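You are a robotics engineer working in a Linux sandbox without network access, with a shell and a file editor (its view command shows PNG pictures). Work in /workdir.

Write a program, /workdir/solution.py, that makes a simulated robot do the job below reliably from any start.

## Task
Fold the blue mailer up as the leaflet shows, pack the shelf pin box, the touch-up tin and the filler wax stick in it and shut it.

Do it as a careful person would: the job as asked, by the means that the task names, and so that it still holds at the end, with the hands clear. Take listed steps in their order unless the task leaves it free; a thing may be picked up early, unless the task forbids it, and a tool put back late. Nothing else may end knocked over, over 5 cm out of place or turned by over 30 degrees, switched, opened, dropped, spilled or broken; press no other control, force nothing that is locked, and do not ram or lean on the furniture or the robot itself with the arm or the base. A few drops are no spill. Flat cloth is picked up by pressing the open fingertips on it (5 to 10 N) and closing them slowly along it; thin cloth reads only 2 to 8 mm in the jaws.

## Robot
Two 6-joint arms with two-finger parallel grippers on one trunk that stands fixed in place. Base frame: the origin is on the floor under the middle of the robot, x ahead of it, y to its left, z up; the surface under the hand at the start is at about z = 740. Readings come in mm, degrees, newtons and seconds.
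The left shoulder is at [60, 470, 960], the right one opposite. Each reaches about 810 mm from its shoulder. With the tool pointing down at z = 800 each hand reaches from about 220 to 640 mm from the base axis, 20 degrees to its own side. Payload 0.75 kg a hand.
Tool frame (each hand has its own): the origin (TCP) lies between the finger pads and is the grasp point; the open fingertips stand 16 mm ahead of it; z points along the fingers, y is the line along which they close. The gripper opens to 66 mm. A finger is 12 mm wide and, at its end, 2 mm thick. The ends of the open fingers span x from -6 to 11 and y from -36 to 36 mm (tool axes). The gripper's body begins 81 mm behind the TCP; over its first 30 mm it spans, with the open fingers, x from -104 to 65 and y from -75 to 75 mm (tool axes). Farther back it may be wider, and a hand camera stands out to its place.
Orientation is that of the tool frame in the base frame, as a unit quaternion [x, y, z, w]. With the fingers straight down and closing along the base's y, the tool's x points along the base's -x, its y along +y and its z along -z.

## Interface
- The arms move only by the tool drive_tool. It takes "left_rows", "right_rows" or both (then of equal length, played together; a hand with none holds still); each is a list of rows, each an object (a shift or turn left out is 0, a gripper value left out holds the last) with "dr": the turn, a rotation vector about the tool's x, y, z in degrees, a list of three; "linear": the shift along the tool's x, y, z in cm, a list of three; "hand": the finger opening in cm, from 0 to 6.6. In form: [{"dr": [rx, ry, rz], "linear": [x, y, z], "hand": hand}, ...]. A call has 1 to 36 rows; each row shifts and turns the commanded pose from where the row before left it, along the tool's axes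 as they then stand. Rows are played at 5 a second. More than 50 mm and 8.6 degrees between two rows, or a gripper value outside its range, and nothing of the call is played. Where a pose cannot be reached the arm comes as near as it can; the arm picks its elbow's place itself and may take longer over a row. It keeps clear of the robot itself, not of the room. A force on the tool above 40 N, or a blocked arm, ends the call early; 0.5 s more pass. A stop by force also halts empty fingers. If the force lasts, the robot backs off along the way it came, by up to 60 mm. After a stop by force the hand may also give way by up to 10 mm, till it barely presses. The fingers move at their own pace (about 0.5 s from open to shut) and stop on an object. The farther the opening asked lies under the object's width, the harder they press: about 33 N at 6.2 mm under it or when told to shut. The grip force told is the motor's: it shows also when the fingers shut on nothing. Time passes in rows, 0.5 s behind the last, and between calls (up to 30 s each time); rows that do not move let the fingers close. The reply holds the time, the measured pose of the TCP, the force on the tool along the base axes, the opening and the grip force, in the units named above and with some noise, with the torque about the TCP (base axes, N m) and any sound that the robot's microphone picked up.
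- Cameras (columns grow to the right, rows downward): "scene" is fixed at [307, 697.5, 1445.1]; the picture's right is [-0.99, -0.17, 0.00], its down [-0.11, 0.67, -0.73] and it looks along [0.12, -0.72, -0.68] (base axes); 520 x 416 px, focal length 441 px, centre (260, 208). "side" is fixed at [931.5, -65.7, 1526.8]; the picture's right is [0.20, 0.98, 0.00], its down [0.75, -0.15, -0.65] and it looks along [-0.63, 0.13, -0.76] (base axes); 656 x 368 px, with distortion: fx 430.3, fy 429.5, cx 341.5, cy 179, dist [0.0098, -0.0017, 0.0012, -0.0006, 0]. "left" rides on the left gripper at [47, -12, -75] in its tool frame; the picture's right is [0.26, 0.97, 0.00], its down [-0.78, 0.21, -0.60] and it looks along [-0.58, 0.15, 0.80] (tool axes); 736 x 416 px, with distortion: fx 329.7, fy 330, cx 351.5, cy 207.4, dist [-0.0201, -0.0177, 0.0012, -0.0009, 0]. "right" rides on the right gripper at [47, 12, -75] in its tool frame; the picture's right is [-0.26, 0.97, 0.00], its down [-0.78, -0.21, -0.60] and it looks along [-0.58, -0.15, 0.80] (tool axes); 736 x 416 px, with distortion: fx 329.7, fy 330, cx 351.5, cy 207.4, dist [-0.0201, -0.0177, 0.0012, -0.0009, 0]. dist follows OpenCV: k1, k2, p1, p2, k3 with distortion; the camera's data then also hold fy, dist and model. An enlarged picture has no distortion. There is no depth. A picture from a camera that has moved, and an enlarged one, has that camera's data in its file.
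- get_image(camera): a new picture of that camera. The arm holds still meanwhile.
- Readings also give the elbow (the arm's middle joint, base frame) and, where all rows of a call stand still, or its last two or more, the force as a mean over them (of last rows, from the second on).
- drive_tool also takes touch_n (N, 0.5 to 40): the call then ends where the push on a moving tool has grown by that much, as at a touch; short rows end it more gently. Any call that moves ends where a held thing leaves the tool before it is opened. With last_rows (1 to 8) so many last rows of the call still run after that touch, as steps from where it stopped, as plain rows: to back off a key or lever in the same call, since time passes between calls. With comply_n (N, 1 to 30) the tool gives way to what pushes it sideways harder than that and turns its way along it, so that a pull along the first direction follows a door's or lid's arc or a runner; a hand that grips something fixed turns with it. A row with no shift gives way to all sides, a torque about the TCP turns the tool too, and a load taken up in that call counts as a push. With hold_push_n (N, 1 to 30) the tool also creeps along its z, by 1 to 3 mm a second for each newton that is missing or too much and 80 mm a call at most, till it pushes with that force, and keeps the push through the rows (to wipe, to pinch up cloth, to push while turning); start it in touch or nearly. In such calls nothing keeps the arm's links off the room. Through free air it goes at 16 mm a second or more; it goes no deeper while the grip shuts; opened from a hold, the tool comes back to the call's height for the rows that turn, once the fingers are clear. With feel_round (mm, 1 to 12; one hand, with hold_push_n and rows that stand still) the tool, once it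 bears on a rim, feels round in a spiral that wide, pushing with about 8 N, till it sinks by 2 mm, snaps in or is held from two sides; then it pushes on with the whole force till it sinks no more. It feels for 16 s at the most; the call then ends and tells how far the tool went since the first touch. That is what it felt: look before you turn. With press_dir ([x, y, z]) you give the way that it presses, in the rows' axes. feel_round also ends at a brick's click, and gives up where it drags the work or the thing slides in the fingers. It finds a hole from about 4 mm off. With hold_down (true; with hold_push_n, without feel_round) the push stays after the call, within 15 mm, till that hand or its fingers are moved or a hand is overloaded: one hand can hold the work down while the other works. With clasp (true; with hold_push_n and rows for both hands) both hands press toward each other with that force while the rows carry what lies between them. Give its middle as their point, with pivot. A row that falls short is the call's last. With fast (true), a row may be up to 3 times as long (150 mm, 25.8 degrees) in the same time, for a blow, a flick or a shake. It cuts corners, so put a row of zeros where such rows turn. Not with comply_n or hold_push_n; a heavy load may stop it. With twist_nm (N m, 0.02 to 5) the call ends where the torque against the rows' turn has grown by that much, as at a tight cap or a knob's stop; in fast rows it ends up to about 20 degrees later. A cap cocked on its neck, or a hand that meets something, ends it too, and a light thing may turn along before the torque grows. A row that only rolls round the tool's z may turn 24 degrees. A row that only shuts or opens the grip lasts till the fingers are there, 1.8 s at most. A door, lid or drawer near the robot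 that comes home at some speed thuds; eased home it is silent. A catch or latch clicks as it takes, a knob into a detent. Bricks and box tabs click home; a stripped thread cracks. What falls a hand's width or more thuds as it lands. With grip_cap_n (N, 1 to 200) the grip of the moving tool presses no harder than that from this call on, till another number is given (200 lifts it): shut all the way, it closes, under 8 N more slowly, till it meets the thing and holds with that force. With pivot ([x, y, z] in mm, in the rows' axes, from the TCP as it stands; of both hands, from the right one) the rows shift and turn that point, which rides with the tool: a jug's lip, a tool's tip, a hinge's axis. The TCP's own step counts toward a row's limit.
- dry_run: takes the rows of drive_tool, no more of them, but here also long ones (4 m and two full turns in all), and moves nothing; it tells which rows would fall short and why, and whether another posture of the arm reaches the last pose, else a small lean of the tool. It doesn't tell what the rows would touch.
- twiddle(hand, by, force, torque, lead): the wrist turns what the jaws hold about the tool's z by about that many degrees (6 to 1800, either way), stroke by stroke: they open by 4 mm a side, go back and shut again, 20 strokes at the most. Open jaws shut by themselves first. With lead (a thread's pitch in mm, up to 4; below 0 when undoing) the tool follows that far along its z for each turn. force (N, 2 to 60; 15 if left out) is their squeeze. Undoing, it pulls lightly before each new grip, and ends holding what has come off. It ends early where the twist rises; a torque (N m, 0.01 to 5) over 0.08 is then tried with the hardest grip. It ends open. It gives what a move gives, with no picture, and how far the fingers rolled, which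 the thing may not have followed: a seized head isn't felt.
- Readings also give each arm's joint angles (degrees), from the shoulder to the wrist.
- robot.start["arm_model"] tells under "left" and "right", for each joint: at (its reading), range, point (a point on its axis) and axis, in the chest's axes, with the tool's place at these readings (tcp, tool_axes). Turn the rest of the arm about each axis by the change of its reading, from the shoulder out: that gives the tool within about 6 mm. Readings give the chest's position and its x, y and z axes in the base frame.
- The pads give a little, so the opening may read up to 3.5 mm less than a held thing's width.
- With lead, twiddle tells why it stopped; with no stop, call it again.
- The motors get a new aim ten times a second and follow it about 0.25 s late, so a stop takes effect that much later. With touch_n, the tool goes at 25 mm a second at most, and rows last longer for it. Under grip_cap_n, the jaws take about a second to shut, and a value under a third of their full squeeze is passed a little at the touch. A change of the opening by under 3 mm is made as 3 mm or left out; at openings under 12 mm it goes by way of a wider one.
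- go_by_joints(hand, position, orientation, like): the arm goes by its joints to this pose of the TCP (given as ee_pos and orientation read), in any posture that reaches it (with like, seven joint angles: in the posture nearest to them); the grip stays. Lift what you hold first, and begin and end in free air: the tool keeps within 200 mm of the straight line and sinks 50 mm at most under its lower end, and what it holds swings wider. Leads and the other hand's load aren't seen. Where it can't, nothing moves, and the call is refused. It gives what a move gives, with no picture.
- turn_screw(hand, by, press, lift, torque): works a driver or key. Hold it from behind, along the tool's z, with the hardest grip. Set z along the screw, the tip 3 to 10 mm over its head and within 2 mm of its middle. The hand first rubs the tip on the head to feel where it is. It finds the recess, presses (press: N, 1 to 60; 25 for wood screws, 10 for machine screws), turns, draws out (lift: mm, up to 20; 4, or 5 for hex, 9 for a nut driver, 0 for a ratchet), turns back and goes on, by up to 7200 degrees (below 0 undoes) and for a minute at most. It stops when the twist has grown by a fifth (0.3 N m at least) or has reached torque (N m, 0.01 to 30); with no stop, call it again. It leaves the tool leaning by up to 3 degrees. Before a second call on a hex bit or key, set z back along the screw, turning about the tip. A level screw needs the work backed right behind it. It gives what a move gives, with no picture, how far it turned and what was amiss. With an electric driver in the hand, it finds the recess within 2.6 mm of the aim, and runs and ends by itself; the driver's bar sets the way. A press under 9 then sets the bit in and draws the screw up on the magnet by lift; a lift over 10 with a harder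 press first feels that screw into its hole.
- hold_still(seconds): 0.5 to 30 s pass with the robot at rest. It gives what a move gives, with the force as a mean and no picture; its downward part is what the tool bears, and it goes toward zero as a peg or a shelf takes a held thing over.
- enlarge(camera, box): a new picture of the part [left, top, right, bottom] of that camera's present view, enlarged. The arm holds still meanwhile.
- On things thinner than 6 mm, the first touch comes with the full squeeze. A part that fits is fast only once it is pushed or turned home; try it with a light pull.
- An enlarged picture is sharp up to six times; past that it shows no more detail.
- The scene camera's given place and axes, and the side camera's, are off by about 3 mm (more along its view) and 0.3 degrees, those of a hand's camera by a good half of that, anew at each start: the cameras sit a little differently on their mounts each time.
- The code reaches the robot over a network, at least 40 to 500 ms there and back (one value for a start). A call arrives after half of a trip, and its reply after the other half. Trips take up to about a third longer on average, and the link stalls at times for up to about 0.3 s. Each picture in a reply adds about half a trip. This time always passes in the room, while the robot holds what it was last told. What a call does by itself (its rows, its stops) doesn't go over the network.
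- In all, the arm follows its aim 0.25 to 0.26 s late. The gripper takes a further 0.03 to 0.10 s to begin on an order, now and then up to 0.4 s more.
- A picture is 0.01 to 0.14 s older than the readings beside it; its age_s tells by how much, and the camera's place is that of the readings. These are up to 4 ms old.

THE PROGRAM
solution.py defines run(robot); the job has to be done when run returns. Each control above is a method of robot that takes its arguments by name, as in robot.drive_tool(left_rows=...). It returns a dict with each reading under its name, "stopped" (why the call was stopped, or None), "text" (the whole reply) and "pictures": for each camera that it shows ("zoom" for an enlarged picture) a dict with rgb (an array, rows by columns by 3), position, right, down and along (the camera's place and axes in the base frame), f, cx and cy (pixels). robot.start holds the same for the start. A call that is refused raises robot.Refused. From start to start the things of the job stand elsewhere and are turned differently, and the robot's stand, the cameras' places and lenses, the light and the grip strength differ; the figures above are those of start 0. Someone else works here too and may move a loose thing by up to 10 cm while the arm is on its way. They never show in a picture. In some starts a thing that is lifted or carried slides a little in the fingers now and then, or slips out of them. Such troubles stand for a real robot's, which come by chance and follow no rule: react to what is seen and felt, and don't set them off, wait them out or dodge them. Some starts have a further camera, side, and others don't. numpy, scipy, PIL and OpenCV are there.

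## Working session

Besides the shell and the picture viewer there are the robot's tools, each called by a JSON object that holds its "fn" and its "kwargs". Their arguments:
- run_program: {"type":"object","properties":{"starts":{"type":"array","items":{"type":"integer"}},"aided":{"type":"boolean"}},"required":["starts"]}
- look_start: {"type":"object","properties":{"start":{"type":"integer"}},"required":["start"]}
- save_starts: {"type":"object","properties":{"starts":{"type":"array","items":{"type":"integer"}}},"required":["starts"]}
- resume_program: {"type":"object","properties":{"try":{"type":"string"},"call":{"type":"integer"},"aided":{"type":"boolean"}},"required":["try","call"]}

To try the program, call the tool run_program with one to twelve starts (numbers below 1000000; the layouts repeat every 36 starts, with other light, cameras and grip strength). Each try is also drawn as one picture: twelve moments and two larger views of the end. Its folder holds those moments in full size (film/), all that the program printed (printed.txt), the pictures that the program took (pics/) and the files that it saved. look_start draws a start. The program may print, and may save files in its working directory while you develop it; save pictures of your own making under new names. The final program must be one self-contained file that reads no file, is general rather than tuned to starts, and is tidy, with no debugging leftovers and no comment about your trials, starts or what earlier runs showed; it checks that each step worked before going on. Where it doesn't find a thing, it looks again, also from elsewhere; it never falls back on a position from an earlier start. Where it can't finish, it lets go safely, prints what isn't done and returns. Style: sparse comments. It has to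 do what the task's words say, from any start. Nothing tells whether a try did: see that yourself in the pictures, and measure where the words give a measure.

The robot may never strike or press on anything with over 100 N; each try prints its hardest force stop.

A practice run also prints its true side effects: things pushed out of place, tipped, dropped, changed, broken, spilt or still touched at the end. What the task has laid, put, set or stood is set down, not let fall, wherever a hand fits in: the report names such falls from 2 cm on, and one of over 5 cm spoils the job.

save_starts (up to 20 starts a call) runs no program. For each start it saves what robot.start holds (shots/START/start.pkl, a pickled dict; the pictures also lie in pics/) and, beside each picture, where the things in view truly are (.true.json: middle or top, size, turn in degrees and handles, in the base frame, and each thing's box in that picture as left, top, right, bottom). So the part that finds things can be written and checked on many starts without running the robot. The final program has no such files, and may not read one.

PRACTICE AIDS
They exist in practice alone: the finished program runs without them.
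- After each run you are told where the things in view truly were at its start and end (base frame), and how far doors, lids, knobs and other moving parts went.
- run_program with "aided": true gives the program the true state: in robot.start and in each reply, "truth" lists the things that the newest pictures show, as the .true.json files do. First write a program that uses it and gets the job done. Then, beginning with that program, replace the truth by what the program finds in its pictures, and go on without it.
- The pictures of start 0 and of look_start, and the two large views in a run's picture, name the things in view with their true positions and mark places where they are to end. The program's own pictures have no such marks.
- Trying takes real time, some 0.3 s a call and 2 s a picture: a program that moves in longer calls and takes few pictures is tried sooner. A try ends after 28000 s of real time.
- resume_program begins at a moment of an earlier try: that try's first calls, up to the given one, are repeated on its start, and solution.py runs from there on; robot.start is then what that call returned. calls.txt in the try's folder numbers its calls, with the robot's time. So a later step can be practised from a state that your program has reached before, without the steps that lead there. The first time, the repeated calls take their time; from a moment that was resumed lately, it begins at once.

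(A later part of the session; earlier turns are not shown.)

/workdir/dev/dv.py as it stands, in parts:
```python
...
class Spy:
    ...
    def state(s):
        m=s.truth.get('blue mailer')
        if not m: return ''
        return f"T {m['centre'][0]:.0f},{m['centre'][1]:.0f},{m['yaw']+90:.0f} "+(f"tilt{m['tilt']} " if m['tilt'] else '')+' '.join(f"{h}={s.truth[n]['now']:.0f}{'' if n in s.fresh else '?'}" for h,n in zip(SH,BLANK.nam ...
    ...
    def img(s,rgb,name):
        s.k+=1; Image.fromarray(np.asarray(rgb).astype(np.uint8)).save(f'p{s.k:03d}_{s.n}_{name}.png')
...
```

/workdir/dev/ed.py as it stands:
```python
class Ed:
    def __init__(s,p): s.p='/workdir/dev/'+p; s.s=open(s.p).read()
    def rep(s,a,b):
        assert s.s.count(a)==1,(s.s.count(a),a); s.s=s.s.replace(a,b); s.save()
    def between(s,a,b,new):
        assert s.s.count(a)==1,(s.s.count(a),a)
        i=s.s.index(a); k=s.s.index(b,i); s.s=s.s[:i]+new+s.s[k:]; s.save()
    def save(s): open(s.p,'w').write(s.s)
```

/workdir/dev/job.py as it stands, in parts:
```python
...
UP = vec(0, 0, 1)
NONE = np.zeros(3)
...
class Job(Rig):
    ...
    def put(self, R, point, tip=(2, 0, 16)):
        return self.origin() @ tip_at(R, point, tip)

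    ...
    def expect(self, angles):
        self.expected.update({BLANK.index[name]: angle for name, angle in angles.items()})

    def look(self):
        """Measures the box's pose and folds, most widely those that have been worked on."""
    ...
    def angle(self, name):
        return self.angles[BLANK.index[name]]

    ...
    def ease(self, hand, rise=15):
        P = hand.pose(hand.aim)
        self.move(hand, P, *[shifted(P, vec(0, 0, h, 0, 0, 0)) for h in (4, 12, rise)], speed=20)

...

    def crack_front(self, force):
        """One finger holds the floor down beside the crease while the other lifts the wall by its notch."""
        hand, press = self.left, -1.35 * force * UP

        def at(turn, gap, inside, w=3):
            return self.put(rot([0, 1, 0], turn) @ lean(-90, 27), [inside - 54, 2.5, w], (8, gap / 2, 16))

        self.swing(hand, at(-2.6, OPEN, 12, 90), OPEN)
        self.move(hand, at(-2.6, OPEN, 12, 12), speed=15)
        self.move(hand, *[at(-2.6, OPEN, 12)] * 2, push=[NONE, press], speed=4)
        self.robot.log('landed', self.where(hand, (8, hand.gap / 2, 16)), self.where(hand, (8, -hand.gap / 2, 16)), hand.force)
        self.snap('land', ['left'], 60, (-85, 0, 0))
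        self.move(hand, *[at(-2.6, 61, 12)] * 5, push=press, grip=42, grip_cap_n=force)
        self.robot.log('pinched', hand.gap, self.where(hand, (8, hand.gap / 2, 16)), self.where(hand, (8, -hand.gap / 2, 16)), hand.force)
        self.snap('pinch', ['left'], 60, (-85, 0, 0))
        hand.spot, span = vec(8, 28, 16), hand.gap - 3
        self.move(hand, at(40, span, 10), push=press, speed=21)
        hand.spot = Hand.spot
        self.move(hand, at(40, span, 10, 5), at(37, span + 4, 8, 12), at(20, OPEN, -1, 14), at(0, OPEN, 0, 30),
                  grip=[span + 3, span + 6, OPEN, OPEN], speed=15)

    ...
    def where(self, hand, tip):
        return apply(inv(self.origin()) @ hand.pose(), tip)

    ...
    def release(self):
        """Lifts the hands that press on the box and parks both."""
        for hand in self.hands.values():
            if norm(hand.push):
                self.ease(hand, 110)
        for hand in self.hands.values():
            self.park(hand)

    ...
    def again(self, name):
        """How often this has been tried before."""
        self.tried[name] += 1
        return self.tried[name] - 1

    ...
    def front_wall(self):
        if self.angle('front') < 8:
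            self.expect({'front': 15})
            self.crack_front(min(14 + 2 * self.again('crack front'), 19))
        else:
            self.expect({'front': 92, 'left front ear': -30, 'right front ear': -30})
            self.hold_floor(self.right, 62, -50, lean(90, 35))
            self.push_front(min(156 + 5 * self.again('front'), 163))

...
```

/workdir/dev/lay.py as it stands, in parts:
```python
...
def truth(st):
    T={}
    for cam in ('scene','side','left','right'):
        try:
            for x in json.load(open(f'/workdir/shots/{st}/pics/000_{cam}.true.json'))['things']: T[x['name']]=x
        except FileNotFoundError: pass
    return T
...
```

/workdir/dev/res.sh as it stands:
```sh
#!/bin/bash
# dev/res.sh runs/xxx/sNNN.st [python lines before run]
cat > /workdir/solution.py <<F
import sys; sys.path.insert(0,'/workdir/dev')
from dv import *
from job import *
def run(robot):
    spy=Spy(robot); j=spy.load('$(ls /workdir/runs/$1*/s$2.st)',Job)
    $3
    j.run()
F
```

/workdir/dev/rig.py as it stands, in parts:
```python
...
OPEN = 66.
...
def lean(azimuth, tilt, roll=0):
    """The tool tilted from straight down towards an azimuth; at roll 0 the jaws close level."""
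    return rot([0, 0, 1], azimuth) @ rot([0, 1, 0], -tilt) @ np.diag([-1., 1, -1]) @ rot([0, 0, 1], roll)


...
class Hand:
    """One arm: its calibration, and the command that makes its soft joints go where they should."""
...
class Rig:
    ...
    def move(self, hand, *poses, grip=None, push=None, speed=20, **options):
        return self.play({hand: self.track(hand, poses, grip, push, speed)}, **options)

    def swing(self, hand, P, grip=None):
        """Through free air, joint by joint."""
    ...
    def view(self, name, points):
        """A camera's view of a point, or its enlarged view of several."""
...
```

{"fn": "run_program", "kwargs": {"starts": [117], "aided": true}}

```text
start 117: the program ran to its end; ended at 285 s after 143 calls; force stops 0; side effects: none; picture: runs/092_start117/film.png
truly, at the start (base frame, mm): blue mailer middle [339.0, 70.0, 741.0], turned -78.0 degrees; shelf pin box middle [377.0, 418.0, 749.0], turned -87.0 degrees; blue mailer inside top [343.0, 71.0, 743.0], turned -78.0 degrees; touch-up tin middle [466.0, 309.0, 749.0], turned -69.0 degrees; filler wax stick middle [566.0, -223.0, 748.0], turned -56.0 degrees; blue mailer right outer wall middle [365.0, -51.0, 741.0], turned to -0.0 degrees (shut 90.0, open 0.0); blue mailer right wall top middle [372.0, -84.0, 741.0], turned to 0.0 degrees (shut 90.0, open 0.0); blue mailer right front ear middle [282.0, -58.0, 741.0], turned to -0.0 degrees (shut 90.0, open 0.0); blue mailer right back ear middle [444.0, -23.0, 741.0], turned to 0.0 degrees (shut 90.0, open 0.0); blue mailer right inner wall middle [379.0, -116.0, 741.0], turned to 0.0 degrees (shut 90.0, open 0.0); blue mailer front wall middle [257.0, 53.0, 741.0], turned to 0.0 degrees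 (shut 90.0, open 0.0); blue mailer back wall middle [422.0, 88.0, 741.0], turned to -0.0 degrees (shut 90.0, open 0.0); blue mailer right lid wing middle [525.0, 4.0, 741.0], turned to 0.0 degrees (shut 90.0, open 0.0); blue mailer lid middle [503.0, 106.0, 741.0], turned to -0.0 degrees (shut 90.0, open 0.0); blue mailer left outer wall middle [313.0, 192.0, 741.0], turned to -0.0 degrees (shut 90.0, open 0.0); blue mailer left front ear middle [234.0, 164.0, 741.0], turned to -0.0 degrees (shut 90.0, open 0.0)
truly, at the end (base frame, mm): blue mailer middle [353.0, -3.0, 742.0], turned -94.0 degrees; shelf pin box middle [377.0, 418.0, 749.0], turned -87.0 degrees; blue mailer inside top [357.0, -3.0, 743.0], turned -94.0 degrees; touch-up tin middle [466.0, 309.0, 749.0], turned -69.0 degrees; filler wax stick middle [566.0, -223.0, 748.0], turned -56.0 degrees; blue mailer right inner wall middle [341.0, -194.0, 742.0], turned to 0.2 degrees (shut 90.0, open 0.0); blue mailer left inner wall middle [365.0, 188.0, 742.0], turned to 0.2 degrees (shut 90.0, open 0.0); blue mailer right wall top middle [343.0, -160.0, 742.0], turned to 0.3 degrees (shut 90.0, open 0.0); blue mailer left wall top middle [363.0, 155.0, 742.0], turned to 0.3 degrees (shut 90.0, open 0.0); blue mailer left front ear middle [277.0, 116.0, 742.0], turned to 0.1 degrees (shut 90.0, open 0.0); blue mailer right outer wall middle [345.0, -127.0, 742.0], turned to -0.0 degrees (shut 90.0, open 0.0); blue mailer right front ear middle [263.0, -111.0, 742.0], turned to 0.4 degrees (shut 90.0, open 0.0); blue mailer left outer wall middle [361.0, 121.0, 742.0], turned to 0.2 degrees (shut 90.0, open 0.0)
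truly, parts that move: blue mailer right outer wall turns from 90 (shut) to 0 (open) degrees: -0 at the start, -0 to 0.4 on the way, -0 at the end; blue mailer right wall top turns from 90 (shut) to 0 (open) degrees: 0 at the start, 0 to 0.7 on the way, 0.3 at the end; blue mailer right front ear turns from 90 (shut) to 0 (open) degrees: -0 at the start, -0 to 0.5 on the way, 0.4 at the end; blue mailer right back ear turns from 90 (shut) to 0 (open) degrees: 0 at the start, 0 to 0.9 on the way, 0.8 at the end; blue mailer right inner wall turns from 90 (shut) to 0 (open) degrees: 0 at the start, 0 to 0.5 on the way, 0.2 at the end; blue mailer front wall turns from 90 (shut) to 0 (open) degrees: 0 at the start, 0 to 0.3 on the way, 0.3 at the end; blue mailer back wall turns from 90 (shut) to 0 (open) degrees: -0 at the start, -0.2 to -0 on the way, -0.1 at the end; blue mailer right lid wing turns from 90 (shut) to 0 (open) degrees: 0 at the start, 0 to 0.6 on the way, 0.6 at the end
Not done: folding up the front wall
```

```bash
cd /workdir; cut -c1-220 runs/092_start117/log.txt | grep -v "see "; ls runs/092_start117/*.png runs/092_start117/*.st; python3 - <<'E'
import glob,cv2,numpy as np
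fs=sorted(glob.glob('/workdir/runs/092_start117/p0*.png'))
ims=[cv2.imread(f) for f in fs]; ims=[cv2.resize(i,(500,int(500*i.shape[0]/i.shape[1]))) for i in ims]
h=max(i.shape[0] for i in ims); W=np.zeros((2*h,1500,3),np.uint8)
for k,i in enumerate(ims[:6]): W[k%2*h:k%2*h+i.shape[0],k//2*500:k//2*500+500]=i
cv2.imwrite('/tmp/a.png',W)
E
```

```text
0 == finding the mailer
7 search [345.  75. 740.  12.] 0.9
9 fit [342.8  69.5 740.   12.3] 0.87 744 T 339,70,12 
33 OFF right [-2.4 -3.6 -7.1]
56 LOOK v1 [342.8  69.7  12.3] 0.91  err [ 3.8 -0.3  0.3] 
56 == making room
74 LOOK v8 [342.9  69.6  12.3] 0.91  err [ 3.9 -0.4  0.3] 
74 == folding up the front wall
89 LOOK v9 [354.4   1.3   3. ] 0.91  err [ 4.4 -0.7  0. ] 
92 landed [-42.6   5.9   0.7] [-108.3    5.6   -1.7] [ 0.7  0.4 19. ]
94 pinched 57.4 [-49.    4.6   0.3] [-106.4    4.6   -1.5] [-6.   1.2 21.9]
102 LOOK v12 [355.4   2.8   2.8] 0.91 front=-0 err [ 4.4 -1.2 -0.2] 
105 landed [-44.1   6.7   0.8] [-109.9    6.7   -1.6] [ 1.7  1.3 30.8]
107 pinched 55.4 [-52.2   5.2   0.5] [-107.5    5.5   -1.6] [-4.8 -0.6 21.1]
115 LOOK v15 [356.3   5.8   5.1] 0.89 front=-0 err [ 4.3 -1.2  0.1] 
130 LOOK v16 [360.2  -0.3   1.1] 0.91  err [ 4.2 -1.3  0.1] 
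133 landed [-43.8   4.9   1. ] [-109.5    4.3   -1.4] [ 5.1 -6.9 24.6]
135 pinched 56.3 [-51.3   3.8   0.4] [-107.6    4.    -1.7] [-3.7 -1.5 23. ]
143 LOOK v19 [357.1  -3.9  -3.6] 0.91 front=0 err [ 4.1 -0.9  0.4] 
143 errors [-1.  -0.4 -0.3  3.8 -3.   1.1 -8.2  1.9 -3.5 -0.   0.   0.   0.2  0.5 -0.4 -0.   0.  -0. ] [[0.2 0.8 0.4 0.2 0.2 0.4]
 [0.  0.2 0.1 0.3 0.4 0. ]]
runs/092_start117/film.png
runs/092_start117/p010_93_land_left.png
runs/092_start117/p011_95_pinch_left.png
runs/092_start117/p013_106_land_left.png
runs/092_start117/p014_108_pinch_left.png
runs/092_start117/p017_134_land_left.png
runs/092_start117/p018_136_pinch_left.png
runs/092_start117/s0.st
runs/092_start117/s102.st
runs/092_start117/s115.st
runs/092_start117/s143.st
runs/092_start117/s56.st
runs/092_start117/s74.st
```

View /tmp/a.png

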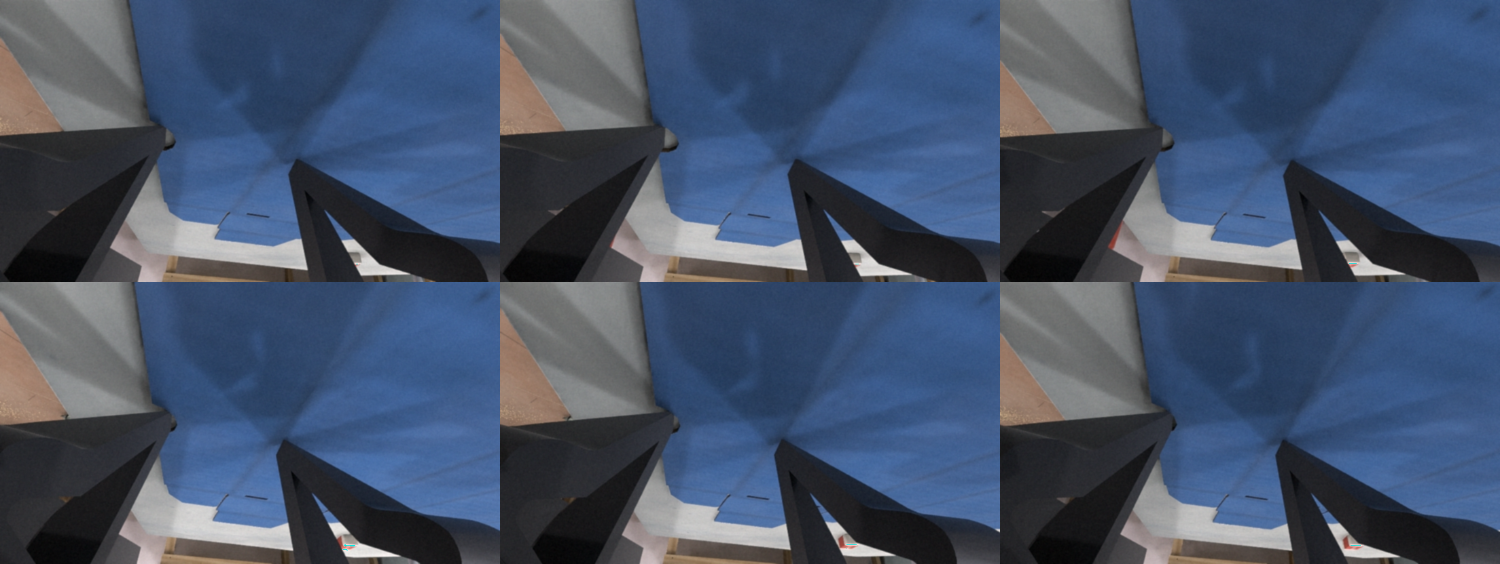

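```bash
cd /workdir; python3 - <<'E'
import glob,cv2,numpy as np
fs=sorted(glob.glob('/workdir/runs/092_start117/p0*.png'))
ims=[cv2.imread(f) for f in fs[:4]]; print(ims[0].shape)
h,w=ims[0].shape[:2]
ims=[cv2.resize(i[int(.3*h):int(.9*h),int(.22*w):int(.72*w)],None,fx=760/(.5*w),fy=760/(.5*w),interpolation=cv2.INTER_CUBIC) for i in ims]
ims=[np.clip(i*1.7,0,255).astype(np.uint8) for i in ims]
cv2.imwrite('/tmp/a.png',np.vstack([np.hstack(ims[:2]),np.hstack(ims[2:])]))
E
```

```text
(416, 736, 3)
```

View /tmp/a.png

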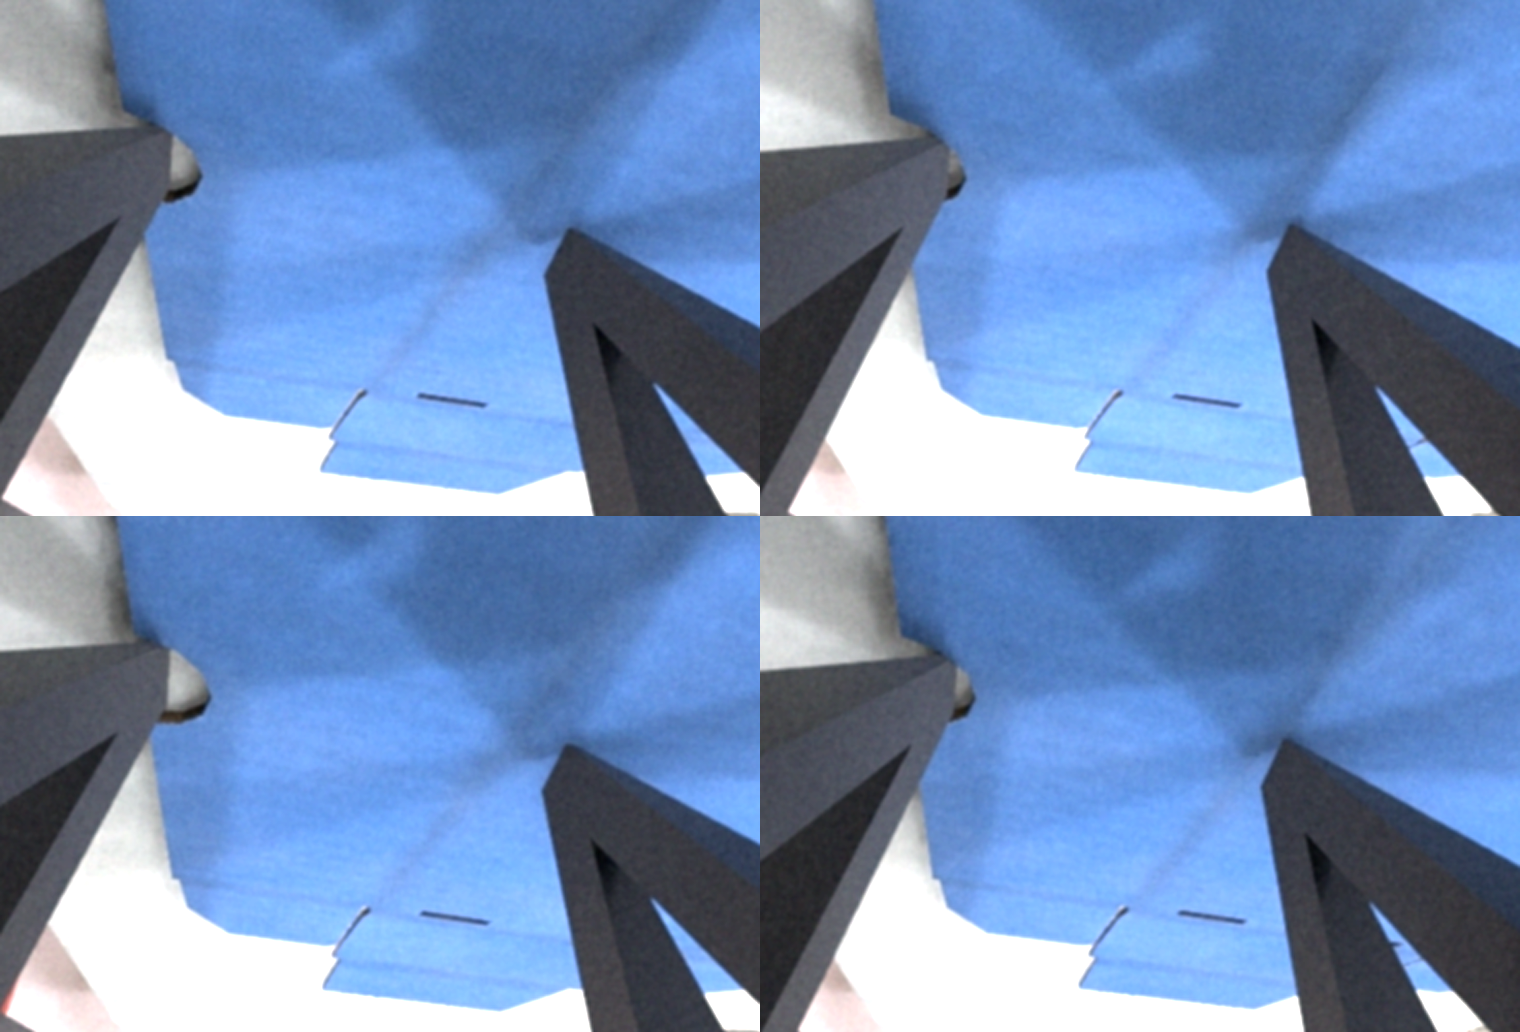

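```bash
cd /workdir; cat > dev/exp_f.py <<'E'
from dv import *
from job import *
def crack(j, force, v=2.5, turn=-2.6, k=1.35, inside=12, steps=True):
    self=j
    hand, press = self.left, -k * force * UP
    def at(turn, gap, inside, w=3):
        return self.put(rot([0, 1, 0], turn) @ lean(-90, 27), [inside - 54, v, w], (8, gap / 2, 16))
    def log(name,pic=False):
        V=j.view('left',j.at(-85,0,0))
        if pic: j.robot.img(V.rgb,name)
        j.robot.log(name, round(hand.gap,1), self.where(hand, (8, hand.gap / 2, 16)), self.where(hand, (8, -hand.gap / 2, 16)), hand.force, j.robot.state(), j.robot.truth['front']['now'])
    j.robot.log('--',force,v,turn,k,inside)
    self.swing(hand, at(turn, OPEN, inside, 90), OPEN)
    self.move(hand, at(turn, OPEN, inside, 12), speed=15); log('hover')
    self.move(hand, *[at(turn, OPEN, inside)] * 2, push=[NONE, press], speed=4); log('land',True)
    self.move(hand, *[at(turn, 61, inside)] * 5, push=press, grip=42, grip_cap_n=force); log('pinch',True)
    hand.spot, span = vec(8, 28, 16), hand.gap - 3
    for a in (5,12,24,40) if steps else (40,):
        self.move(hand, at(a, span if a>20 else 58, inside-2), push=press, speed=21); log(f'lift{a}',a in (5,12))
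    hand.spot = Hand.spot
    self.move(hand, at(40, span, 10, 5), at(37, span + 4, 8, 12), at(20, OPEN, -1, 14), at(0, OPEN, 0, 30), grip=[span + 3, span + 6, OPEN, OPEN], speed=15)
    j.expect({'front':15}); j.release(); j.look()
    return j.angle('front')>7
E
bash dev/res.sh 092 102 "from exp_f import crack; crack(j,16) or crack(j,16,v=-2) or crack(j,16,v=-2,turn=0); return"
```

```text
(no output)
```

{"fn": "resume_program", "kwargs": {"try": "092_start117", "call": 102, "aided": true}}

```text
start 117: the program ran to its end; ended at 264 s after 42 calls; force stops 0; side effects: none; picture: runs/093_start117/film.png
truly, at the start (base frame, mm): blue mailer middle [339.0, 70.0, 741.0], turned -78.0 degrees; shelf pin box middle [377.0, 418.0, 749.0], turned -87.0 degrees; blue mailer inside top [343.0, 71.0, 743.0], turned -78.0 degrees; touch-up tin middle [466.0, 309.0, 749.0], turned -69.0 degrees; filler wax stick middle [566.0, -223.0, 748.0], turned -56.0 degrees; blue mailer right outer wall middle [365.0, -51.0, 741.0], turned to -0.0 degrees (shut 90.0, open 0.0); blue mailer right wall top middle [372.0, -84.0, 741.0], turned to 0.0 degrees (shut 90.0, open 0.0); blue mailer right front ear middle [282.0, -58.0, 741.0], turned to -0.0 degrees (shut 90.0, open 0.0); blue mailer right back ear middle [444.0, -23.0, 741.0], turned to 0.0 degrees (shut 90.0, open 0.0); blue mailer right inner wall middle [379.0, -116.0, 741.0], turned to 0.0 degrees (shut 90.0, open 0.0); blue mailer front wall middle [257.0, 53.0, 741.0], turned to 0.0 degrees (shut 90.0, open 0.0); blue mailer back wall middle [422.0, 88.0, 741.0], turned to -0.0 degrees (shut 90.0, open 0.0); blue mailer right lid wing middle [525.0, 4.0, 741.0], turned to 0.0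 degrees (shut 90.0, open 0.0); blue mailer lid middle [503.0, 106.0, 741.0], turned to -0.0 degrees (shut 90.0, open 0.0); blue mailer left outer wall middle [313.0, 192.0, 741.0], turned to -0.0 degrees (shut 90.0, open 0.0); blue mailer left front ear middle [234.0, 164.0, 741.0], turned to -0.0 degrees (shut 90.0, open 0.0)
truly, at the end (base frame, mm): blue mailer middle [354.0, 6.0, 742.0], turned -84.0 degrees; shelf pin box middle [377.0, 418.0, 749.0], turned -87.0 degrees; blue mailer inside top [358.0, 7.0, 743.0], turned -84.0 degrees; touch-up tin middle [466.0, 309.0, 749.0], turned -69.0 degrees; filler wax stick middle [566.0, -223.0, 748.0], turned -56.0 degrees; blue mailer left inner wall middle [334.0, 196.0, 742.0], turned to -0.1 degrees (shut 90.0, open 0.0); blue mailer right inner wall middle [374.0, -184.0, 743.0], turned to 0.2 degrees (shut 90.0, open 0.0); blue mailer left wall top middle [338.0, 163.0, 742.0], turned to 0.1 degrees (shut 90.0, open 0.0); blue mailer right front ear middle [285.0, -115.0, 750.0], turned to 0.1 degrees (shut 90.0, open 0.0); blue mailer right wall top middle [371.0, -151.0, 742.0], turned to 0.4 degrees (shut 90.0, open 0.0); blue mailer left front ear middle [261.0, 111.0, 750.0], turned to -0.0 degrees (shut 90.0, open 0.0); blue mailer left outer wall middle [341.0, 130.0, 742.0], turned to 0.0 degrees (shut 90.0, open 0.0)
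truly, parts that move: blue mailer right outer wall turns from 90 (shut) to 0 (open) degrees: -0 at the start, -0 to 0.5 on the way, 0.5 at the end; blue mailer right wall top turns from 90 (shut) to 0 (open) degrees: 0 at the start, 0 to 0.4 on the way, 0.4 at the end; blue mailer right front ear turns from 90 (shut) to 0 (open) degrees: -0 at the start, -0 to 0.1 on the way, 0.1 at the end; blue mailer right back ear turns from 90 (shut) to 0 (open) degrees: 0 at the start, 0 to 0.6 on the way, 0.6 at the end; blue mailer right inner wall turns from 90 (shut) to 0 (open) degrees: 0 at the start, 0 to 0.2 on the way, 0.2 at the end; blue mailer front wall turns from 90 (shut) to 0 (open) degrees: 0 at the start, 0 to 41.9 on the way, 16.2 at the end; blue mailer back wall turns from 90 (shut) to 0 (open) degrees: -0 at the start, -0.3 to -0 on the way, -0.3 at the end; blue mailer right lid wing turns from 90 (shut) to 0 (open) degrees: 0 at the start, 0 to 0 on the way, 0 at the end
```

```bash
cd /workdir; cut -c1-200 runs/093_start117/log.txt; ls runs/093_start117/*.png
```

```text
102 -- 16 2.5 -2.6 1.35 12
105 hover 66.1 [-43.2   4.3  15.4] [-109.2    4.5   12.4] [ 0.8 -0.7  2.2] T 351,4,3  0.1
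107 land 65.8 [-43.9   6.9   0.7] [-109.7    6.5   -1.8] [-0.4  1.3 28.7] T 351,5,2  0.0
109 pinch 55.7 [-52.4   5.3   0.5] [-108.     5.6   -1.6] [-3.4 -0.8 19.4] T 350,5,2  0.0
111 lift5 42.3 [-56.7   5.8   0.7] [-98.8   6.4   4.1] [-1.8 -1.8 17.3] T 350,5,2  0.0
113 lift12 41.5 [-56.8   8.2   0.7] [-97.4   8.5   9.5] [-3.4  3.  20.4] T 350,6,2  0.0
115 lift24 40.6 [-56.4   8.    1. ] [-93.3   7.7  18. ] [-6.3  8.  22.9] T 350,6,2  0.0
117 lift40 40.0 [-56.    8.1   1.4] [-86.5   7.9  27.3] [-5.8  5.1 21.3] T 350,6,2  0.0
123 LOOK v5 [353.7   3.1   3.8] 0.90 front=-0 err [ 3.7 -0.9 -0.2] 
123 -- 16 -2 -2.6 1.35 12
126 hover 66.1 [-44.   -0.7  14.7] [-110.1   -0.2   12. ] [-1.4  1.4  2.9] T 350,4,4  0.1
128 land 65.5 [-43.4   1.4   1. ] [-108.8    0.9   -1.5] [ 3.5 -4.6 24.6] T 350,4,4  0.1
130 pinch 54.8 [-52.4   0.1   0.6] [-107.1    0.9   -1.5] [-4.4 -0.6 21.3] T 347,4,4  0.1
132 lift5 50.5 [-56.3   0.3   0.8] [-106.6    1.     5.6] [-5.1  0.8 22.7] T 347,4,3 front=8 7.8
134 lift12 49.0 [-57.9   0.4   0.8] [-105.7    1.    11.2] [-5.4  0.5 19.3] T 347,4,3 front=14 14.4
136 lift24 47.8 [-58.2   0.1   1.9] [-101.6    0.9   21.8] [-9.6  7.4 25.4] T 347,4,3 front=26 26.4
138 lift40 47.3 [-57.5   0.1   2.6] [-93.4   0.6  33.3] [-10.4   5.6  24.3] T 347,4,3 front=42 41.9
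144 LOOK v10 [358.5   5.4   6.2] 0.91 front=16 err [ 4.5 -0.6  0.2] 
runs/093_start117/film.png
runs/093_start117/p001_107_land.png
runs/093_start117/p002_109_pinch.png
runs/093_start117/p003_111_lift5.png
runs/093_start117/p004_113_lift12.png
runs/093_start117/p006_128_land.png
runs/093_start117/p007_130_pinch.png
runs/093_start117/p008_132_lift5.png
runs/093_start117/p009_134_lift12.png
```

```bash
cd /workdir/dev; python3 - <<'E'
from ed import Ed
e=Ed('job.py')
e.between("    def crack_front(self, force):","        hand.spot, span = vec(8, 28, 16)",'''    def crack_front(self, force, aim):
        """One finger holds the floor down beside the crease while the other lifts the wall by its notch."""
        hand, press, v = self.left, -1.35 * force * UP, aim - 2

        def at(turn, gap, inside, w=3):
            return self.put(rot([0, 1, 0], turn) @ lean(-90, 27), [inside - 54, v, w], (8, gap / 2, 16))

        self.swing(hand, at(-2.6, OPEN, 12, 90), OPEN)
        for last in (False, False, True):
            self.move(hand, at(-2.6, OPEN, 12, 12), speed=15)
            self.move(hand, *[at(-2.6, OPEN, 12)] * 2, push=[NONE, press], speed=4)
            miss = self.where(hand, (8, -hand.gap / 2, 16))[1] - aim
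            self.robot.log('landed', aim, round(v, 1), round(miss, 1), self.where(hand, (8, -hand.gap / 2, 16)), hand.force)
            if last or abs(miss) < 2:
                break
            self.ease(hand)
            v -= 0.8 * miss
        self.move(hand, *[at(-2.6, 61, 12)] * 5, push=press, grip=42, grip_cap_n=force)
        self.robot.log('pinched', hand.gap, self.where(hand, (8, hand.gap / 2, 16)), self.where(hand, (8, -hand.gap / 2, 16)), hand.force)
''')
e.rep("""            self.crack_front(min(14 + 2 * self.again('crack front'), 19))""","""            tried = self.again('crack front')
            self.crack_front(min(14 + 2 * tried, 19), (1.5, -1.5, 4)[tried % 3])""")
E
cd ..; cat > dev/first.sh <<'G'
#!/bin/bash
# only the first N steps, logged
cat > /workdir/solution.py <<F
import sys; sys.path.insert(0,'/workdir/dev')
from dv import *
from job import *
def run(robot):
    Job.plan=lambda s,f=Job.plan: f(s)[:$1]
    Job(Spy(robot)).run()
F
G
bash dev/first.sh 3
```

```text
(no output)
```

{"fn": "run_program", "kwargs": {"starts": [117,83,76,77], "aided": true}}

```text
start 117: the program ran to its end; ended at 273 s after 121 calls; force stops 0; side effects: none; picture: runs/094_start117/film.png
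truly, at the start (base frame, mm): blue mailer middle [339.0, 70.0, 741.0], turned -78.0 degrees; shelf pin box middle [377.0, 418.0, 749.0], turned -87.0 degrees; blue mailer inside top [343.0, 71.0, 743.0], turned -78.0 degrees; touch-up tin middle [466.0, 309.0, 749.0], turned -69.0 degrees; filler wax stick middle [566.0, -223.0, 748.0], turned -56.0 degrees; blue mailer right outer wall middle [365.0, -51.0, 741.0], turned to -0.0 degrees (shut 90.0, open 0.0); blue mailer right wall top middle [372.0, -84.0, 741.0], turned to 0.0 degrees (shut 90.0, open 0.0); blue mailer right front ear middle [282.0, -58.0, 741.0], turned to -0.0 degrees (shut 90.0, open 0.0); blue mailer right back ear middle [444.0, -23.0, 741.0], turned to 0.0 degrees (shut 90.0, open 0.0); blue mailer right inner wall middle [379.0, -116.0, 741.0], turned to 0.0 degrees (shut 90.0, open 0.0); blue mailer front wall middle [257.0, 53.0, 741.0], turned to 0.0 degrees (shut 90.0, open 0.0); blue mailer back wall middle [422.0, 88.0, 741.0], turned to -0.0 degrees (shut 90.0, open 0.0); blue mailer right lid wing middle [525.0, 4.0, 741.0], turned to 0.0 degrees (shut 90.0, open 0.0); blue mailer lid middle [503.0, 106.0, 741.0], turned to -0.0 degrees (shut 90.0, open 0.0); blue mailer left outer wall middle [313.0, 192.0, 741.0], turned to -0.0 degrees (shut 90.0, open 0.0); blue mailer left front ear middle [234.0, 164.0, 741.0], turned to -0.0 degrees (shut 90.0, open 0.0)
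truly, at the end (base frame, mm): blue mailer middle [353.0, 3.0, 742.0], turned -89.0 degrees; shelf pin box middle [377.0, 418.0, 749.0], turned -87.0 degrees; blue mailer inside top [357.0, 4.0, 743.0], turned -89.0 degrees; touch-up tin middle [466.0, 309.0, 749.0], turned -69.0 degrees; filler wax stick middle [566.0, -223.0, 748.0], turned -56.0 degrees; blue mailer right front ear middle [292.0, -109.0, 771.0], turned to -25.4 degrees (shut 90.0, open 0.0); blue mailer left front ear middle [287.0, 113.0, 771.0], turned to -25.4 degrees (shut 90.0, open 0.0); blue mailer left inner wall middle [349.0, 195.0, 742.0], turned to -0.0 degrees (shut 90.0, open 0.0); blue mailer right inner wall middle [358.0, -188.0, 742.0], turned to -0.0 degrees (shut 90.0, open 0.0); blue mailer left wall top middle [350.0, 161.0, 742.0], turned to 0.1 degrees (shut 90.0, open 0.0); blue mailer right wall top middle [357.0, -154.0, 742.0], turned to 0.2 degrees (shut 90.0, open 0.0); blue mailer left outer wall middle [351.0, 127.0, 742.0], turned to 0.0 degrees (shut 90.0, open 0.0); blue mailer right outer wall middle [356.0, -121.0, 742.0], turned to 0.0 degrees (shut 90.0, open 0.0)
truly, parts that move: blue mailer right outer wall turns from 90 (shut) to 0 (open) degrees: -0 at the start, -0 to 0.1 on the way, 0 at the end; blue mailer right wall top turns from 90 (shut) to 0 (open) degrees: 0 at the start, 0 to 0.2 on the way, 0.2 at the end; blue mailer right front ear turns from 90 (shut) to 0 (open) degrees: -0 at the start, -49.1 to -0 on the way, -25.4 at the end; blue mailer right back ear turns from 90 (shut) to 0 (open) degrees: 0 at the start, 0 to 0 on the way, 0 at the end; blue mailer right inner wall turns from 90 (shut) to 0 (open) degrees: 0 at the start, 0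 to 0 on the way, -0 at the end; blue mailer front wall turns from 90 (shut) to 0 (open) degrees: 0 at the start, 0 to 152.2 on the way, 90.8 at the end; blue mailer back wall turns from 90 (shut) to 0 (open) degrees: -0 at the start, -0 to -0 on the way, -0 at the end; blue mailer right lid wing turns from 90 (shut) to 0 (open) degrees: 0 at the start, 0 to 0 on the way, 0 at the end

start 83: the program ran to its end; ended at 363 s after 173 calls; force stops 1, the hardest at 40 N; side effects: none; picture: runs/094_start83/film.png
truly, at the start (base frame, mm): blue mailer middle [341.0, 45.0, 741.0], turned -102.0 degrees; shelf pin box middle [446.0, 408.0, 749.0], turned -74.0 degrees; blue mailer inside top [345.0, 44.0, 743.0], turned -102.0 degrees; touch-up tin middle [534.0, 333.0, 749.0], turned -79.0 degrees; filler wax stick middle [391.0, -260.0, 748.0], turned -41.0 degrees; blue mailer right outer wall middle [316.0, -76.0, 741.0], turned to -0.0 degrees (shut 90.0, open 0.0); blue mailer right back ear middle [399.0, -84.0, 741.0], turned to 0.0 degrees (shut 90.0, open 0.0); blue mailer left inner wall middle [380.0, 232.0, 741.0], turned to 0.0 degrees (shut 90.0, open 0.0); blue mailer back wall middle [424.0, 27.0, 741.0], turned to -0.0 degrees (shut 90.0, open 0.0); blue mailer right wall top middle [309.0, -110.0, 741.0], turned to 0.0 degrees (shut 90.0, open 0.0); blue mailer right front ear middle [236.0, -49.0, 741.0], turned to -0.0 degrees (shut 90.0, open 0.0); blue mailer right inner wall middle [302.0, -142.0, 741.0], turned to 0.0 degrees (shut 90.0, open 0.0); blue mailer left wall top middle [374.0, 199.0, 741.0], turned to 0.0 degrees (shut 90.0, open 0.0); blue mailer front wall middle [259.0, 62.0, 741.0], turned to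 0.0 degrees (shut 90.0, open 0.0); blue mailer right lid wing middle [484.0, -92.0, 741.0], turned to 0.0 degrees (shut 90.0, open 0.0); blue mailer lid middle [505.0, 10.0, 741.0], turned to -0.0 degrees (shut 90.0, open 0.0)
truly, at the end (base frame, mm): blue mailer middle [368.0, 2.0, 742.0], turned -89.0 degrees; shelf pin box middle [446.0, 408.0, 749.0], turned -74.0 degrees; blue mailer inside top [372.0, 2.0, 743.0], turned -89.0 degrees; touch-up tin middle [534.0, 333.0, 749.0], turned -79.0 degrees; filler wax stick middle [429.0, -420.0, 748.0], turned -42.0 degrees; blue mailer right front ear middle [306.0, -110.0, 771.0], turned to -30.0 degrees (shut 90.0, open 0.0); blue mailer left front ear middle [300.0, 111.0, 771.0], turned to -30.0 degrees (shut 90.0, open 0.0); blue mailer right inner wall middle [373.0, -189.0, 742.0], turned to 0.0 degrees (shut 90.0, open 0.0); blue mailer left inner wall middle [363.0, 193.0, 742.0], turned to -0.1 degrees (shut 90.0, open 0.0); blue mailer right wall top middle [372.0, -155.0, 742.0], turned to 0.3 degrees (shut 90.0, open 0.0); blue mailer left wall top middle [364.0, 160.0, 742.0], turned to 0.0 degrees (shut 90.0, open 0.0); blue mailer right outer wall middle [371.0, -122.0, 742.0], turned to 0.0 degrees (shut 90.0, open 0.0); blue mailer left outer wall middle [365.0, 126.0, 742.0], turned to 0.0 degrees (shut 90.0, open 0.0)
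truly, parts that move: blue mailer right outer wall turns from 90 (shut) to 0 (open) degrees: -0 at the start, -0 to 0.1 on the way, 0 at the end; blue mailer right back ear turns from 90 (shut) to 0 (open) degrees: 0 at the start, 0 to 0.4 on the way, 0.4 at the end; blue mailer left inner wall turns from 90 (shut) to 0 (open) degrees: 0 at the start, -0.1 to 0 on the way, -0.1 at the end; blue mailer back wall turns from 90 (shut) to 0 (open) degrees: -0 at the start, -0.1 to -0 on the way, -0 at the end; blue mailer right wall top turns from 90 (shut) to 0 (open) degrees: 0 at the start, 0 to 0.3 on the way, 0.3 at the end; blue mailer right front ear turns from 90 (shut) to 0 (open) degrees: -0 at the start, -56.1 to -0 on the way, -30 at the end; blue mailer right inner wall turns from 90 (shut) to 0 (open) degrees: 0 at the start, 0 to 0 on the way, 0 at the end; blue mailer left wall top turns from 90 (shut) to 0 (open) degrees: 0 at the start, 0 to 0.2 on the way, 0 at the end
Trouble: stopped in row 5 (left hand): the force on the tool passed its limit at 40 N (the readings are from after the stop); the commanded pose is now the measured one

start 76: the program ran to its end; ended at 561 s after 260 calls; force stops 0; side effects: none; picture: runs/094_start76/film.png
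truly, at the start (base frame, mm): blue mailer middle [379.0, 103.0, 741.0], turned -68.0 degrees; shelf pin box middle [404.0, 366.0, 749.0], turned -74.0 degrees; blue mailer inside top [383.0, 105.0, 743.0], turned -68.0 degrees; touch-up tin middle [622.0, 330.0, 749.0], turned -76.0 degrees; filler wax stick middle [465.0, -165.0, 748.0], turned -4.0 degrees; blue mailer right front ear middle [344.0, -33.0, 741.0], turned to -0.0 degrees (shut 90.0, open 0.0); blue mailer front wall middle [301.0, 72.0, 741.0], turned to 0.0 degrees (shut 90.0, open 0.0); blue mailer right outer wall middle [425.0, -12.0, 741.0], turned to -0.0 degrees (shut 90.0, open 0.0); blue mailer right wall top middle [438.0, -43.0, 741.0], turned to 0.0 degrees (shut 90.0, open 0.0); blue mailer left front ear middle [259.0, 178.0, 741.0], turned to -0.0 degrees (shut 90.0, open 0.0); blue mailer right inner wall middle [450.0, -74.0, 741.0], turned to 0.0 degrees (shut 90.0, open 0.0); blue mailer left inner wall middle [308.0, 280.0, 741.0], turned to 0.0 degrees (shut 90.0, open 0.0); blue mailer left back ear middle [414.0, 240.0, 741.0], turned to 0.0 degrees (shut 90.0, open 0.0); blue mailer left lid wing middle [496.0, 262.0, 741.0], turned to 0.0 degrees (shut 90.0, open 0.0); blue mailer left wall top middle [320.0, 249.0, 741.0], turned to 0.0 degrees (shut 90.0, open 0.0); blue mailer right back ear middle [498.0, 29.0, 741.0], turned to 0.0 degrees (shut 90.0, open 0.0)
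truly, at the end (base frame, mm): blue mailer middle [359.0, 2.0, 742.0], turned -88.0 degrees; shelf pin box middle [429.0, 417.0, 749.0], turned -75.0 degrees; blue mailer inside top [363.0, 2.0, 743.0], turned -88.0 degrees; touch-up tin middle [622.0, 330.0, 749.0], turned -76.0 degrees; filler wax stick middle [431.0, -422.0, 748.0], turned -3.0 degrees; blue mailer right inner wall middle [367.0, -189.0, 742.0], turned to 0.1 degrees (shut 90.0, open 0.0); blue mailer right wall top middle [365.0, -156.0, 742.0], turned to 0.4 degrees (shut 90.0, open 0.0); blue mailer right front ear middle [281.0, -115.0, 747.0], turned to -0.0 degrees (shut 90.0, open 0.0); blue mailer left inner wall middle [351.0, 193.0, 742.0], turned to -0.0 degrees (shut 90.0, open 0.0); blue mailer right outer wall middle [364.0, -122.0, 742.0], turned to 0.0 degrees (shut 90.0, open 0.0); blue mailer left wall top middle [352.0, 159.0, 742.0], turned to 0.1 degrees (shut 90.0, open 0.0)
truly, parts that move: blue mailer right front ear turns from 90 (shut) to 0 (open) degrees: -0 at the start, -0 to -0 on the way, -0 at the end; blue mailer front wall turns from 90 (shut) to 0 (open) degrees: 0 at the start, 0 to 10.4 on the way, 10.1 at the end; blue mailer right outer wall turns from 90 (shut) to 0 (open) degrees: -0 at the start, -0 to 0.1 on the way, 0 at the end; blue mailer right wall top turns from 90 (shut) to 0 (open) degrees: 0 at the start, 0 to 0.4 on the way, 0.4 at the end; blue mailer left front ear turns from 90 (shut) to 0 (open) degrees: -0 at the start, -0.2 to -0 on the way, -0.2 at the end; blue mailer right inner wall turns from 90 (shut) to 0 (open) degrees: 0 at the start, 0 to 0.2 on the way, 0.1 at the end; blue mailer left inner wall turns from 90 (shut) to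 0 (open) degrees: 0 at the start, 0 to 0 on the way, -0 at the end; blue mailer left back ear turns from 90 (shut) to 0 (open) degrees: 0 at the start, 0 to 0.3 on the way, 0.3 at the end
Not done: folding up the front wall

start 77: the program ran to its end; ended at 247 s after 115 calls; force stops 0; side effects: none; picture: runs/094_start77/film.png
truly, at the start (base frame, mm): blue mailer middle [355.0, 107.0, 741.0], turned -57.0 degrees; shelf pin box middle [365.0, 408.0, 749.0], turned -88.0 degrees; blue mailer inside top [359.0, 109.0, 743.0], turned -57.0 degrees; touch-up tin middle [451.0, 435.0, 749.0], turned -79.0 degrees; filler wax stick middle [568.0, -214.0, 748.0], turned -48.0 degrees; blue mailer right front ear middle [349.0, -34.0, 741.0], turned to -0.0 degrees (shut 90.0, open 0.0); blue mailer right outer wall middle [424.0, 3.0, 741.0], turned to -0.0 degrees (shut 90.0, open 0.0); blue mailer front wall middle [285.0, 60.0, 741.0], turned to 0.0 degrees (shut 90.0, open 0.0); blue mailer right wall top middle [442.0, -25.0, 741.0], turned to 0.0 degrees (shut 90.0, open 0.0); blue mailer right inner wall middle [461.0, -53.0, 741.0], turned to 0.0 degrees (shut 90.0, open 0.0); blue mailer right back ear middle [487.0, 58.0, 741.0], turned to 0.0 degrees (shut 90.0, open 0.0); blue mailer back wall middle [426.0, 154.0, 741.0], turned to -0.0 degrees (shut 90.0, open 0.0); blue mailer left back ear middle [362.0, 247.0, 741.0], turned to 0.0 degrees (shut 90.0, open 0.0); blue mailer left lid wing middle [438.0, 286.0, 741.0], turned to 0.0 degrees (shut 90.0, open 0.0); blue mailer left front ear middle [223.0, 156.0, 741.0], turned to -0.0 degrees (shut 90.0, open 0.0); blue mailer left inner wall middle [250.0, 266.0,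 741.0], turned to 0.0 degrees (shut 90.0, open 0.0)
truly, at the end (base frame, mm): blue mailer middle [368.0, -3.0, 742.0], turned -88.0 degrees; shelf pin box middle [365.0, 408.0, 749.0], turned -88.0 degrees; blue mailer inside top [372.0, -3.0, 743.0], turned -88.0 degrees; touch-up tin middle [451.0, 435.0, 749.0], turned -79.0 degrees; filler wax stick middle [568.0, -214.0, 748.0], turned -48.0 degrees; blue mailer right front ear middle [306.0, -115.0, 771.0], turned to -33.4 degrees (shut 90.0, open 0.0); blue mailer left front ear middle [298.0, 104.0, 771.0], turned to -33.4 degrees (shut 90.0, open 0.0); blue mailer right inner wall middle [375.0, -194.0, 742.0], turned to 0.0 degrees (shut 90.0, open 0.0); blue mailer left inner wall middle [360.0, 188.0, 742.0], turned to -0.0 degrees (shut 90.0, open 0.0); blue mailer right wall top middle [374.0, -161.0, 742.0], turned to 0.2 degrees (shut 90.0, open 0.0); blue mailer left wall top middle [361.0, 155.0, 742.0], turned to 0.2 degrees (shut 90.0, open 0.0); blue mailer right outer wall middle [373.0, -127.0, 742.0], turned to 0.0 degrees (shut 90.0, open 0.0); blue mailer left outer wall middle [363.0, 121.0, 742.0], turned to 0.0 degrees (shut 90.0, open 0.0)
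truly, parts that move: blue mailer right front ear turns from 90 (shut) to 0 (open) degrees: -0 at the start, -61.6 to -0 on the way, -33.4 at the end; blue mailer right outer wall turns from 90 (shut) to 0 (open) degrees: -0 at the start, -0 to 0.1 on the way, 0 at the end; blue mailer front wall turns from 90 (shut) to 0 (open) degrees: 0 at the start, 0 to 155.8 on the way, 92.9 at the end; blue mailer right wall top turns from 90 (shut) to 0 (open) degrees: 0 at the start, 0 to 0.3 on the way, 0.2 at the end; blue mailer right inner wall turns from 90 (shut) to 0 (open) degrees: 0 at the start, 0 to 0 on the way, 0 at the end; blue mailer right back ear turns from 90 (shut) to 0 (open) degrees: 0 at the start, 0 to 0 on the way, 0 at the end; blue mailer back wall turns from 90 (shut) to 0 (open) degrees: -0 at the start, -0 to -0 on the way, -0 at the end; blue mailer left back ear turns from 90 (shut) to 0 (open) degrees: 0 at the start, 0 to 0 on the way, 0 at the end
```

```bash
cd /workdir; for d in runs/094*; do echo $d; sed -n '/front wall/,$p' $d/log.txt | grep -v "crease\|see " | cut -c1-130; done
```

```text
runs/094_start117
74 == folding up the front wall
89 LOOK v9 [358.4   1.1   1.8] 0.91  err [ 4.4 -0.9 -0.2] 
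92 landed 1.5 -0.5 0.4 [-108.1    1.9   -2. ] [ 1.3 -0.5 24.3]
93 pinched 58.6 [-49.    1.1   0.2] [-107.5    1.4   -2.1] [-5.7  5.2 28.3]
100 LOOK v10 [357.    1.6   1.6] 0.91 front=15 err [ 4.  -1.4  0.6] 
121 LOOK v11 [357.9   2.4   1.4] 0.92 front=91 lfe=-25 rfe=-26 err [ 4.9 -0.6  0.4] 
runs/094_start76
106 == folding up the front wall
121 LOOK v18 [368.4   9.4   3.7] 0.91  err [ 0.4  2.4 -0.3] 
136 LOOK v19 [361.    0.3   0.5] 0.91  err [ 0.   2.3 -0.5] 
139 landed 1.5 -0.5 0.2 [-108.1    1.7   -0.9] [ 1.4  0.  27.6]
140 pinched 57.6 [-48.8   1.2   1.3] [-106.4    1.9   -0.9] [-8.   7.  23.2]
147 LOOK v20 [358.    0.3   0.4] 0.90 front=1 err [-0.   2.3  0.4] 
150 landed -1.5 -3.5 -1.0 [-108.7   -2.5   -0.9] [ 2.9  0.4 29.2]
151 pinched 54.2 [-50.3  -2.7   1.5] [-104.5   -1.5   -0.8] [-6.4  2.5 26.9]
158 LOOK v21 [357.4   0.5   0.5] 0.91 front=1 err [0.4 2.5 0.5] 
161 landed 4 2 -1.2 [-107.8    2.8   -1. ] [ 3.7 -3.6 28.4]
162 pinched 57.5 [-49.1   1.9   1.4] [-106.5    2.7   -0.8] [-5.8  2.1 29.7]
165 OFF left [-6.5 15.5 15. ]
169 LOOK v22 [365.  -10.5   5.5] 0.90 front=10 err [-0.   2.5 -0.5] 
170 OFF left [  0.9 -11.8  32. ]
179 OFF left [-6.5 14.8 13.9]
184 LOOK v23 [357.1   1.1   2.4] 0.90  err [0.1 2.1 0.4] 
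188 OFF left [ 0.7 -9.9 37.4]
217 OFF left [-6.  16.2 13.6]
222 LOOK v24 [357.9   2.4   2.3] 0.90 front=10 lfe=-0 rfe=-0 err [-0.1  2.4  0.3] 
226 OFF left [  0.9 -10.6  37.9]
255 OFF left [-6.  15.9 13.9]
260 LOOK v25 [359.1   4.4   2.4] 0.90 front=10 lfe=-0 rfe=-0 err [0.1 2.4 0.4] 
runs/094_start77
72 == folding up the front wall
87 LOOK v10 [365.3  -0.8   2.9] 0.95  err [ 0.3  0.2 -0.1] 
90 landed 1.5 -0.5 -1.8 [-109.4   -0.3   -0.6] [ 2.   1.  27.8]
91 pinched 59.0 [-48.2   0.2   2. ] [-107.2    0.5   -0.3] [-6.6  0.6 21. ]
98 LOOK v11 [367.4  -2.3   2.6] 0.95 front=14 err [ 0.4  0.7 -0.4] 
115 LOOK v12 [368.   -2.3   2.2] 0.93 front=92 lfe=-33 rfe=-33 err [0.  0.7 0.2] 
runs/094_start83
89 == folding up the front wall
104 LOOK v13 [357.6   3.   -1.3] 0.93  err [ 0.6 -1.  -0.3] 
107 landed 1.5 -0.5 0.1 [-109.4    1.6   -0.5] [-0.5  2.  31.6]
108 NOTE drive_tool stopped in row 5 (left hand): the force on the tool passed its limit at 40 N (the readings are from after the 
110 STUCK stopped in row 5 (left hand): the force on the tool passed its limit at 40 N (the readings are from after the stop); the
117 LOOK v14 [355.8   2.9  -1.6] 0.93 front=-0 err [-0.2 -1.1  0.4] 
120 landed -1.5 -3.5 -1.1 [-109.6   -2.6   -0.4] [ 3.4  0.3 30.7]
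121 pinched 56.1 [-51.1  -2.8   1.9] [-107.1   -1.6   -0.5] [-7.7  4.4 28.4]
128 LOOK v15 [353.    2.9  -1.7] 0.92 front=1 err [-0.  -1.1  0.3] 
143 LOOK v16 [360.3  -0.3  -0.2] 0.93  err [ 0.3 -1.3 -0.2] 
146 landed 4 2 -2.0 [-110.6    2.    -0.3] [ 3.1 -2.  34.1]
147 pinched 56.8 [-51.4   1.6   1.8] [-108.2    2.3   -0.5] [-5.3  0.5 31.1]
154 LOOK v17 [367.2   1.    1.4] 0.94 front=16 err [ 0.2 -1.   0.4] 
173 LOOK v18 [368.2   1.5   1.4] 0.93 front=92 lfe=-30 rfe=-30 err [ 0.2 -0.5  0.4] 
```

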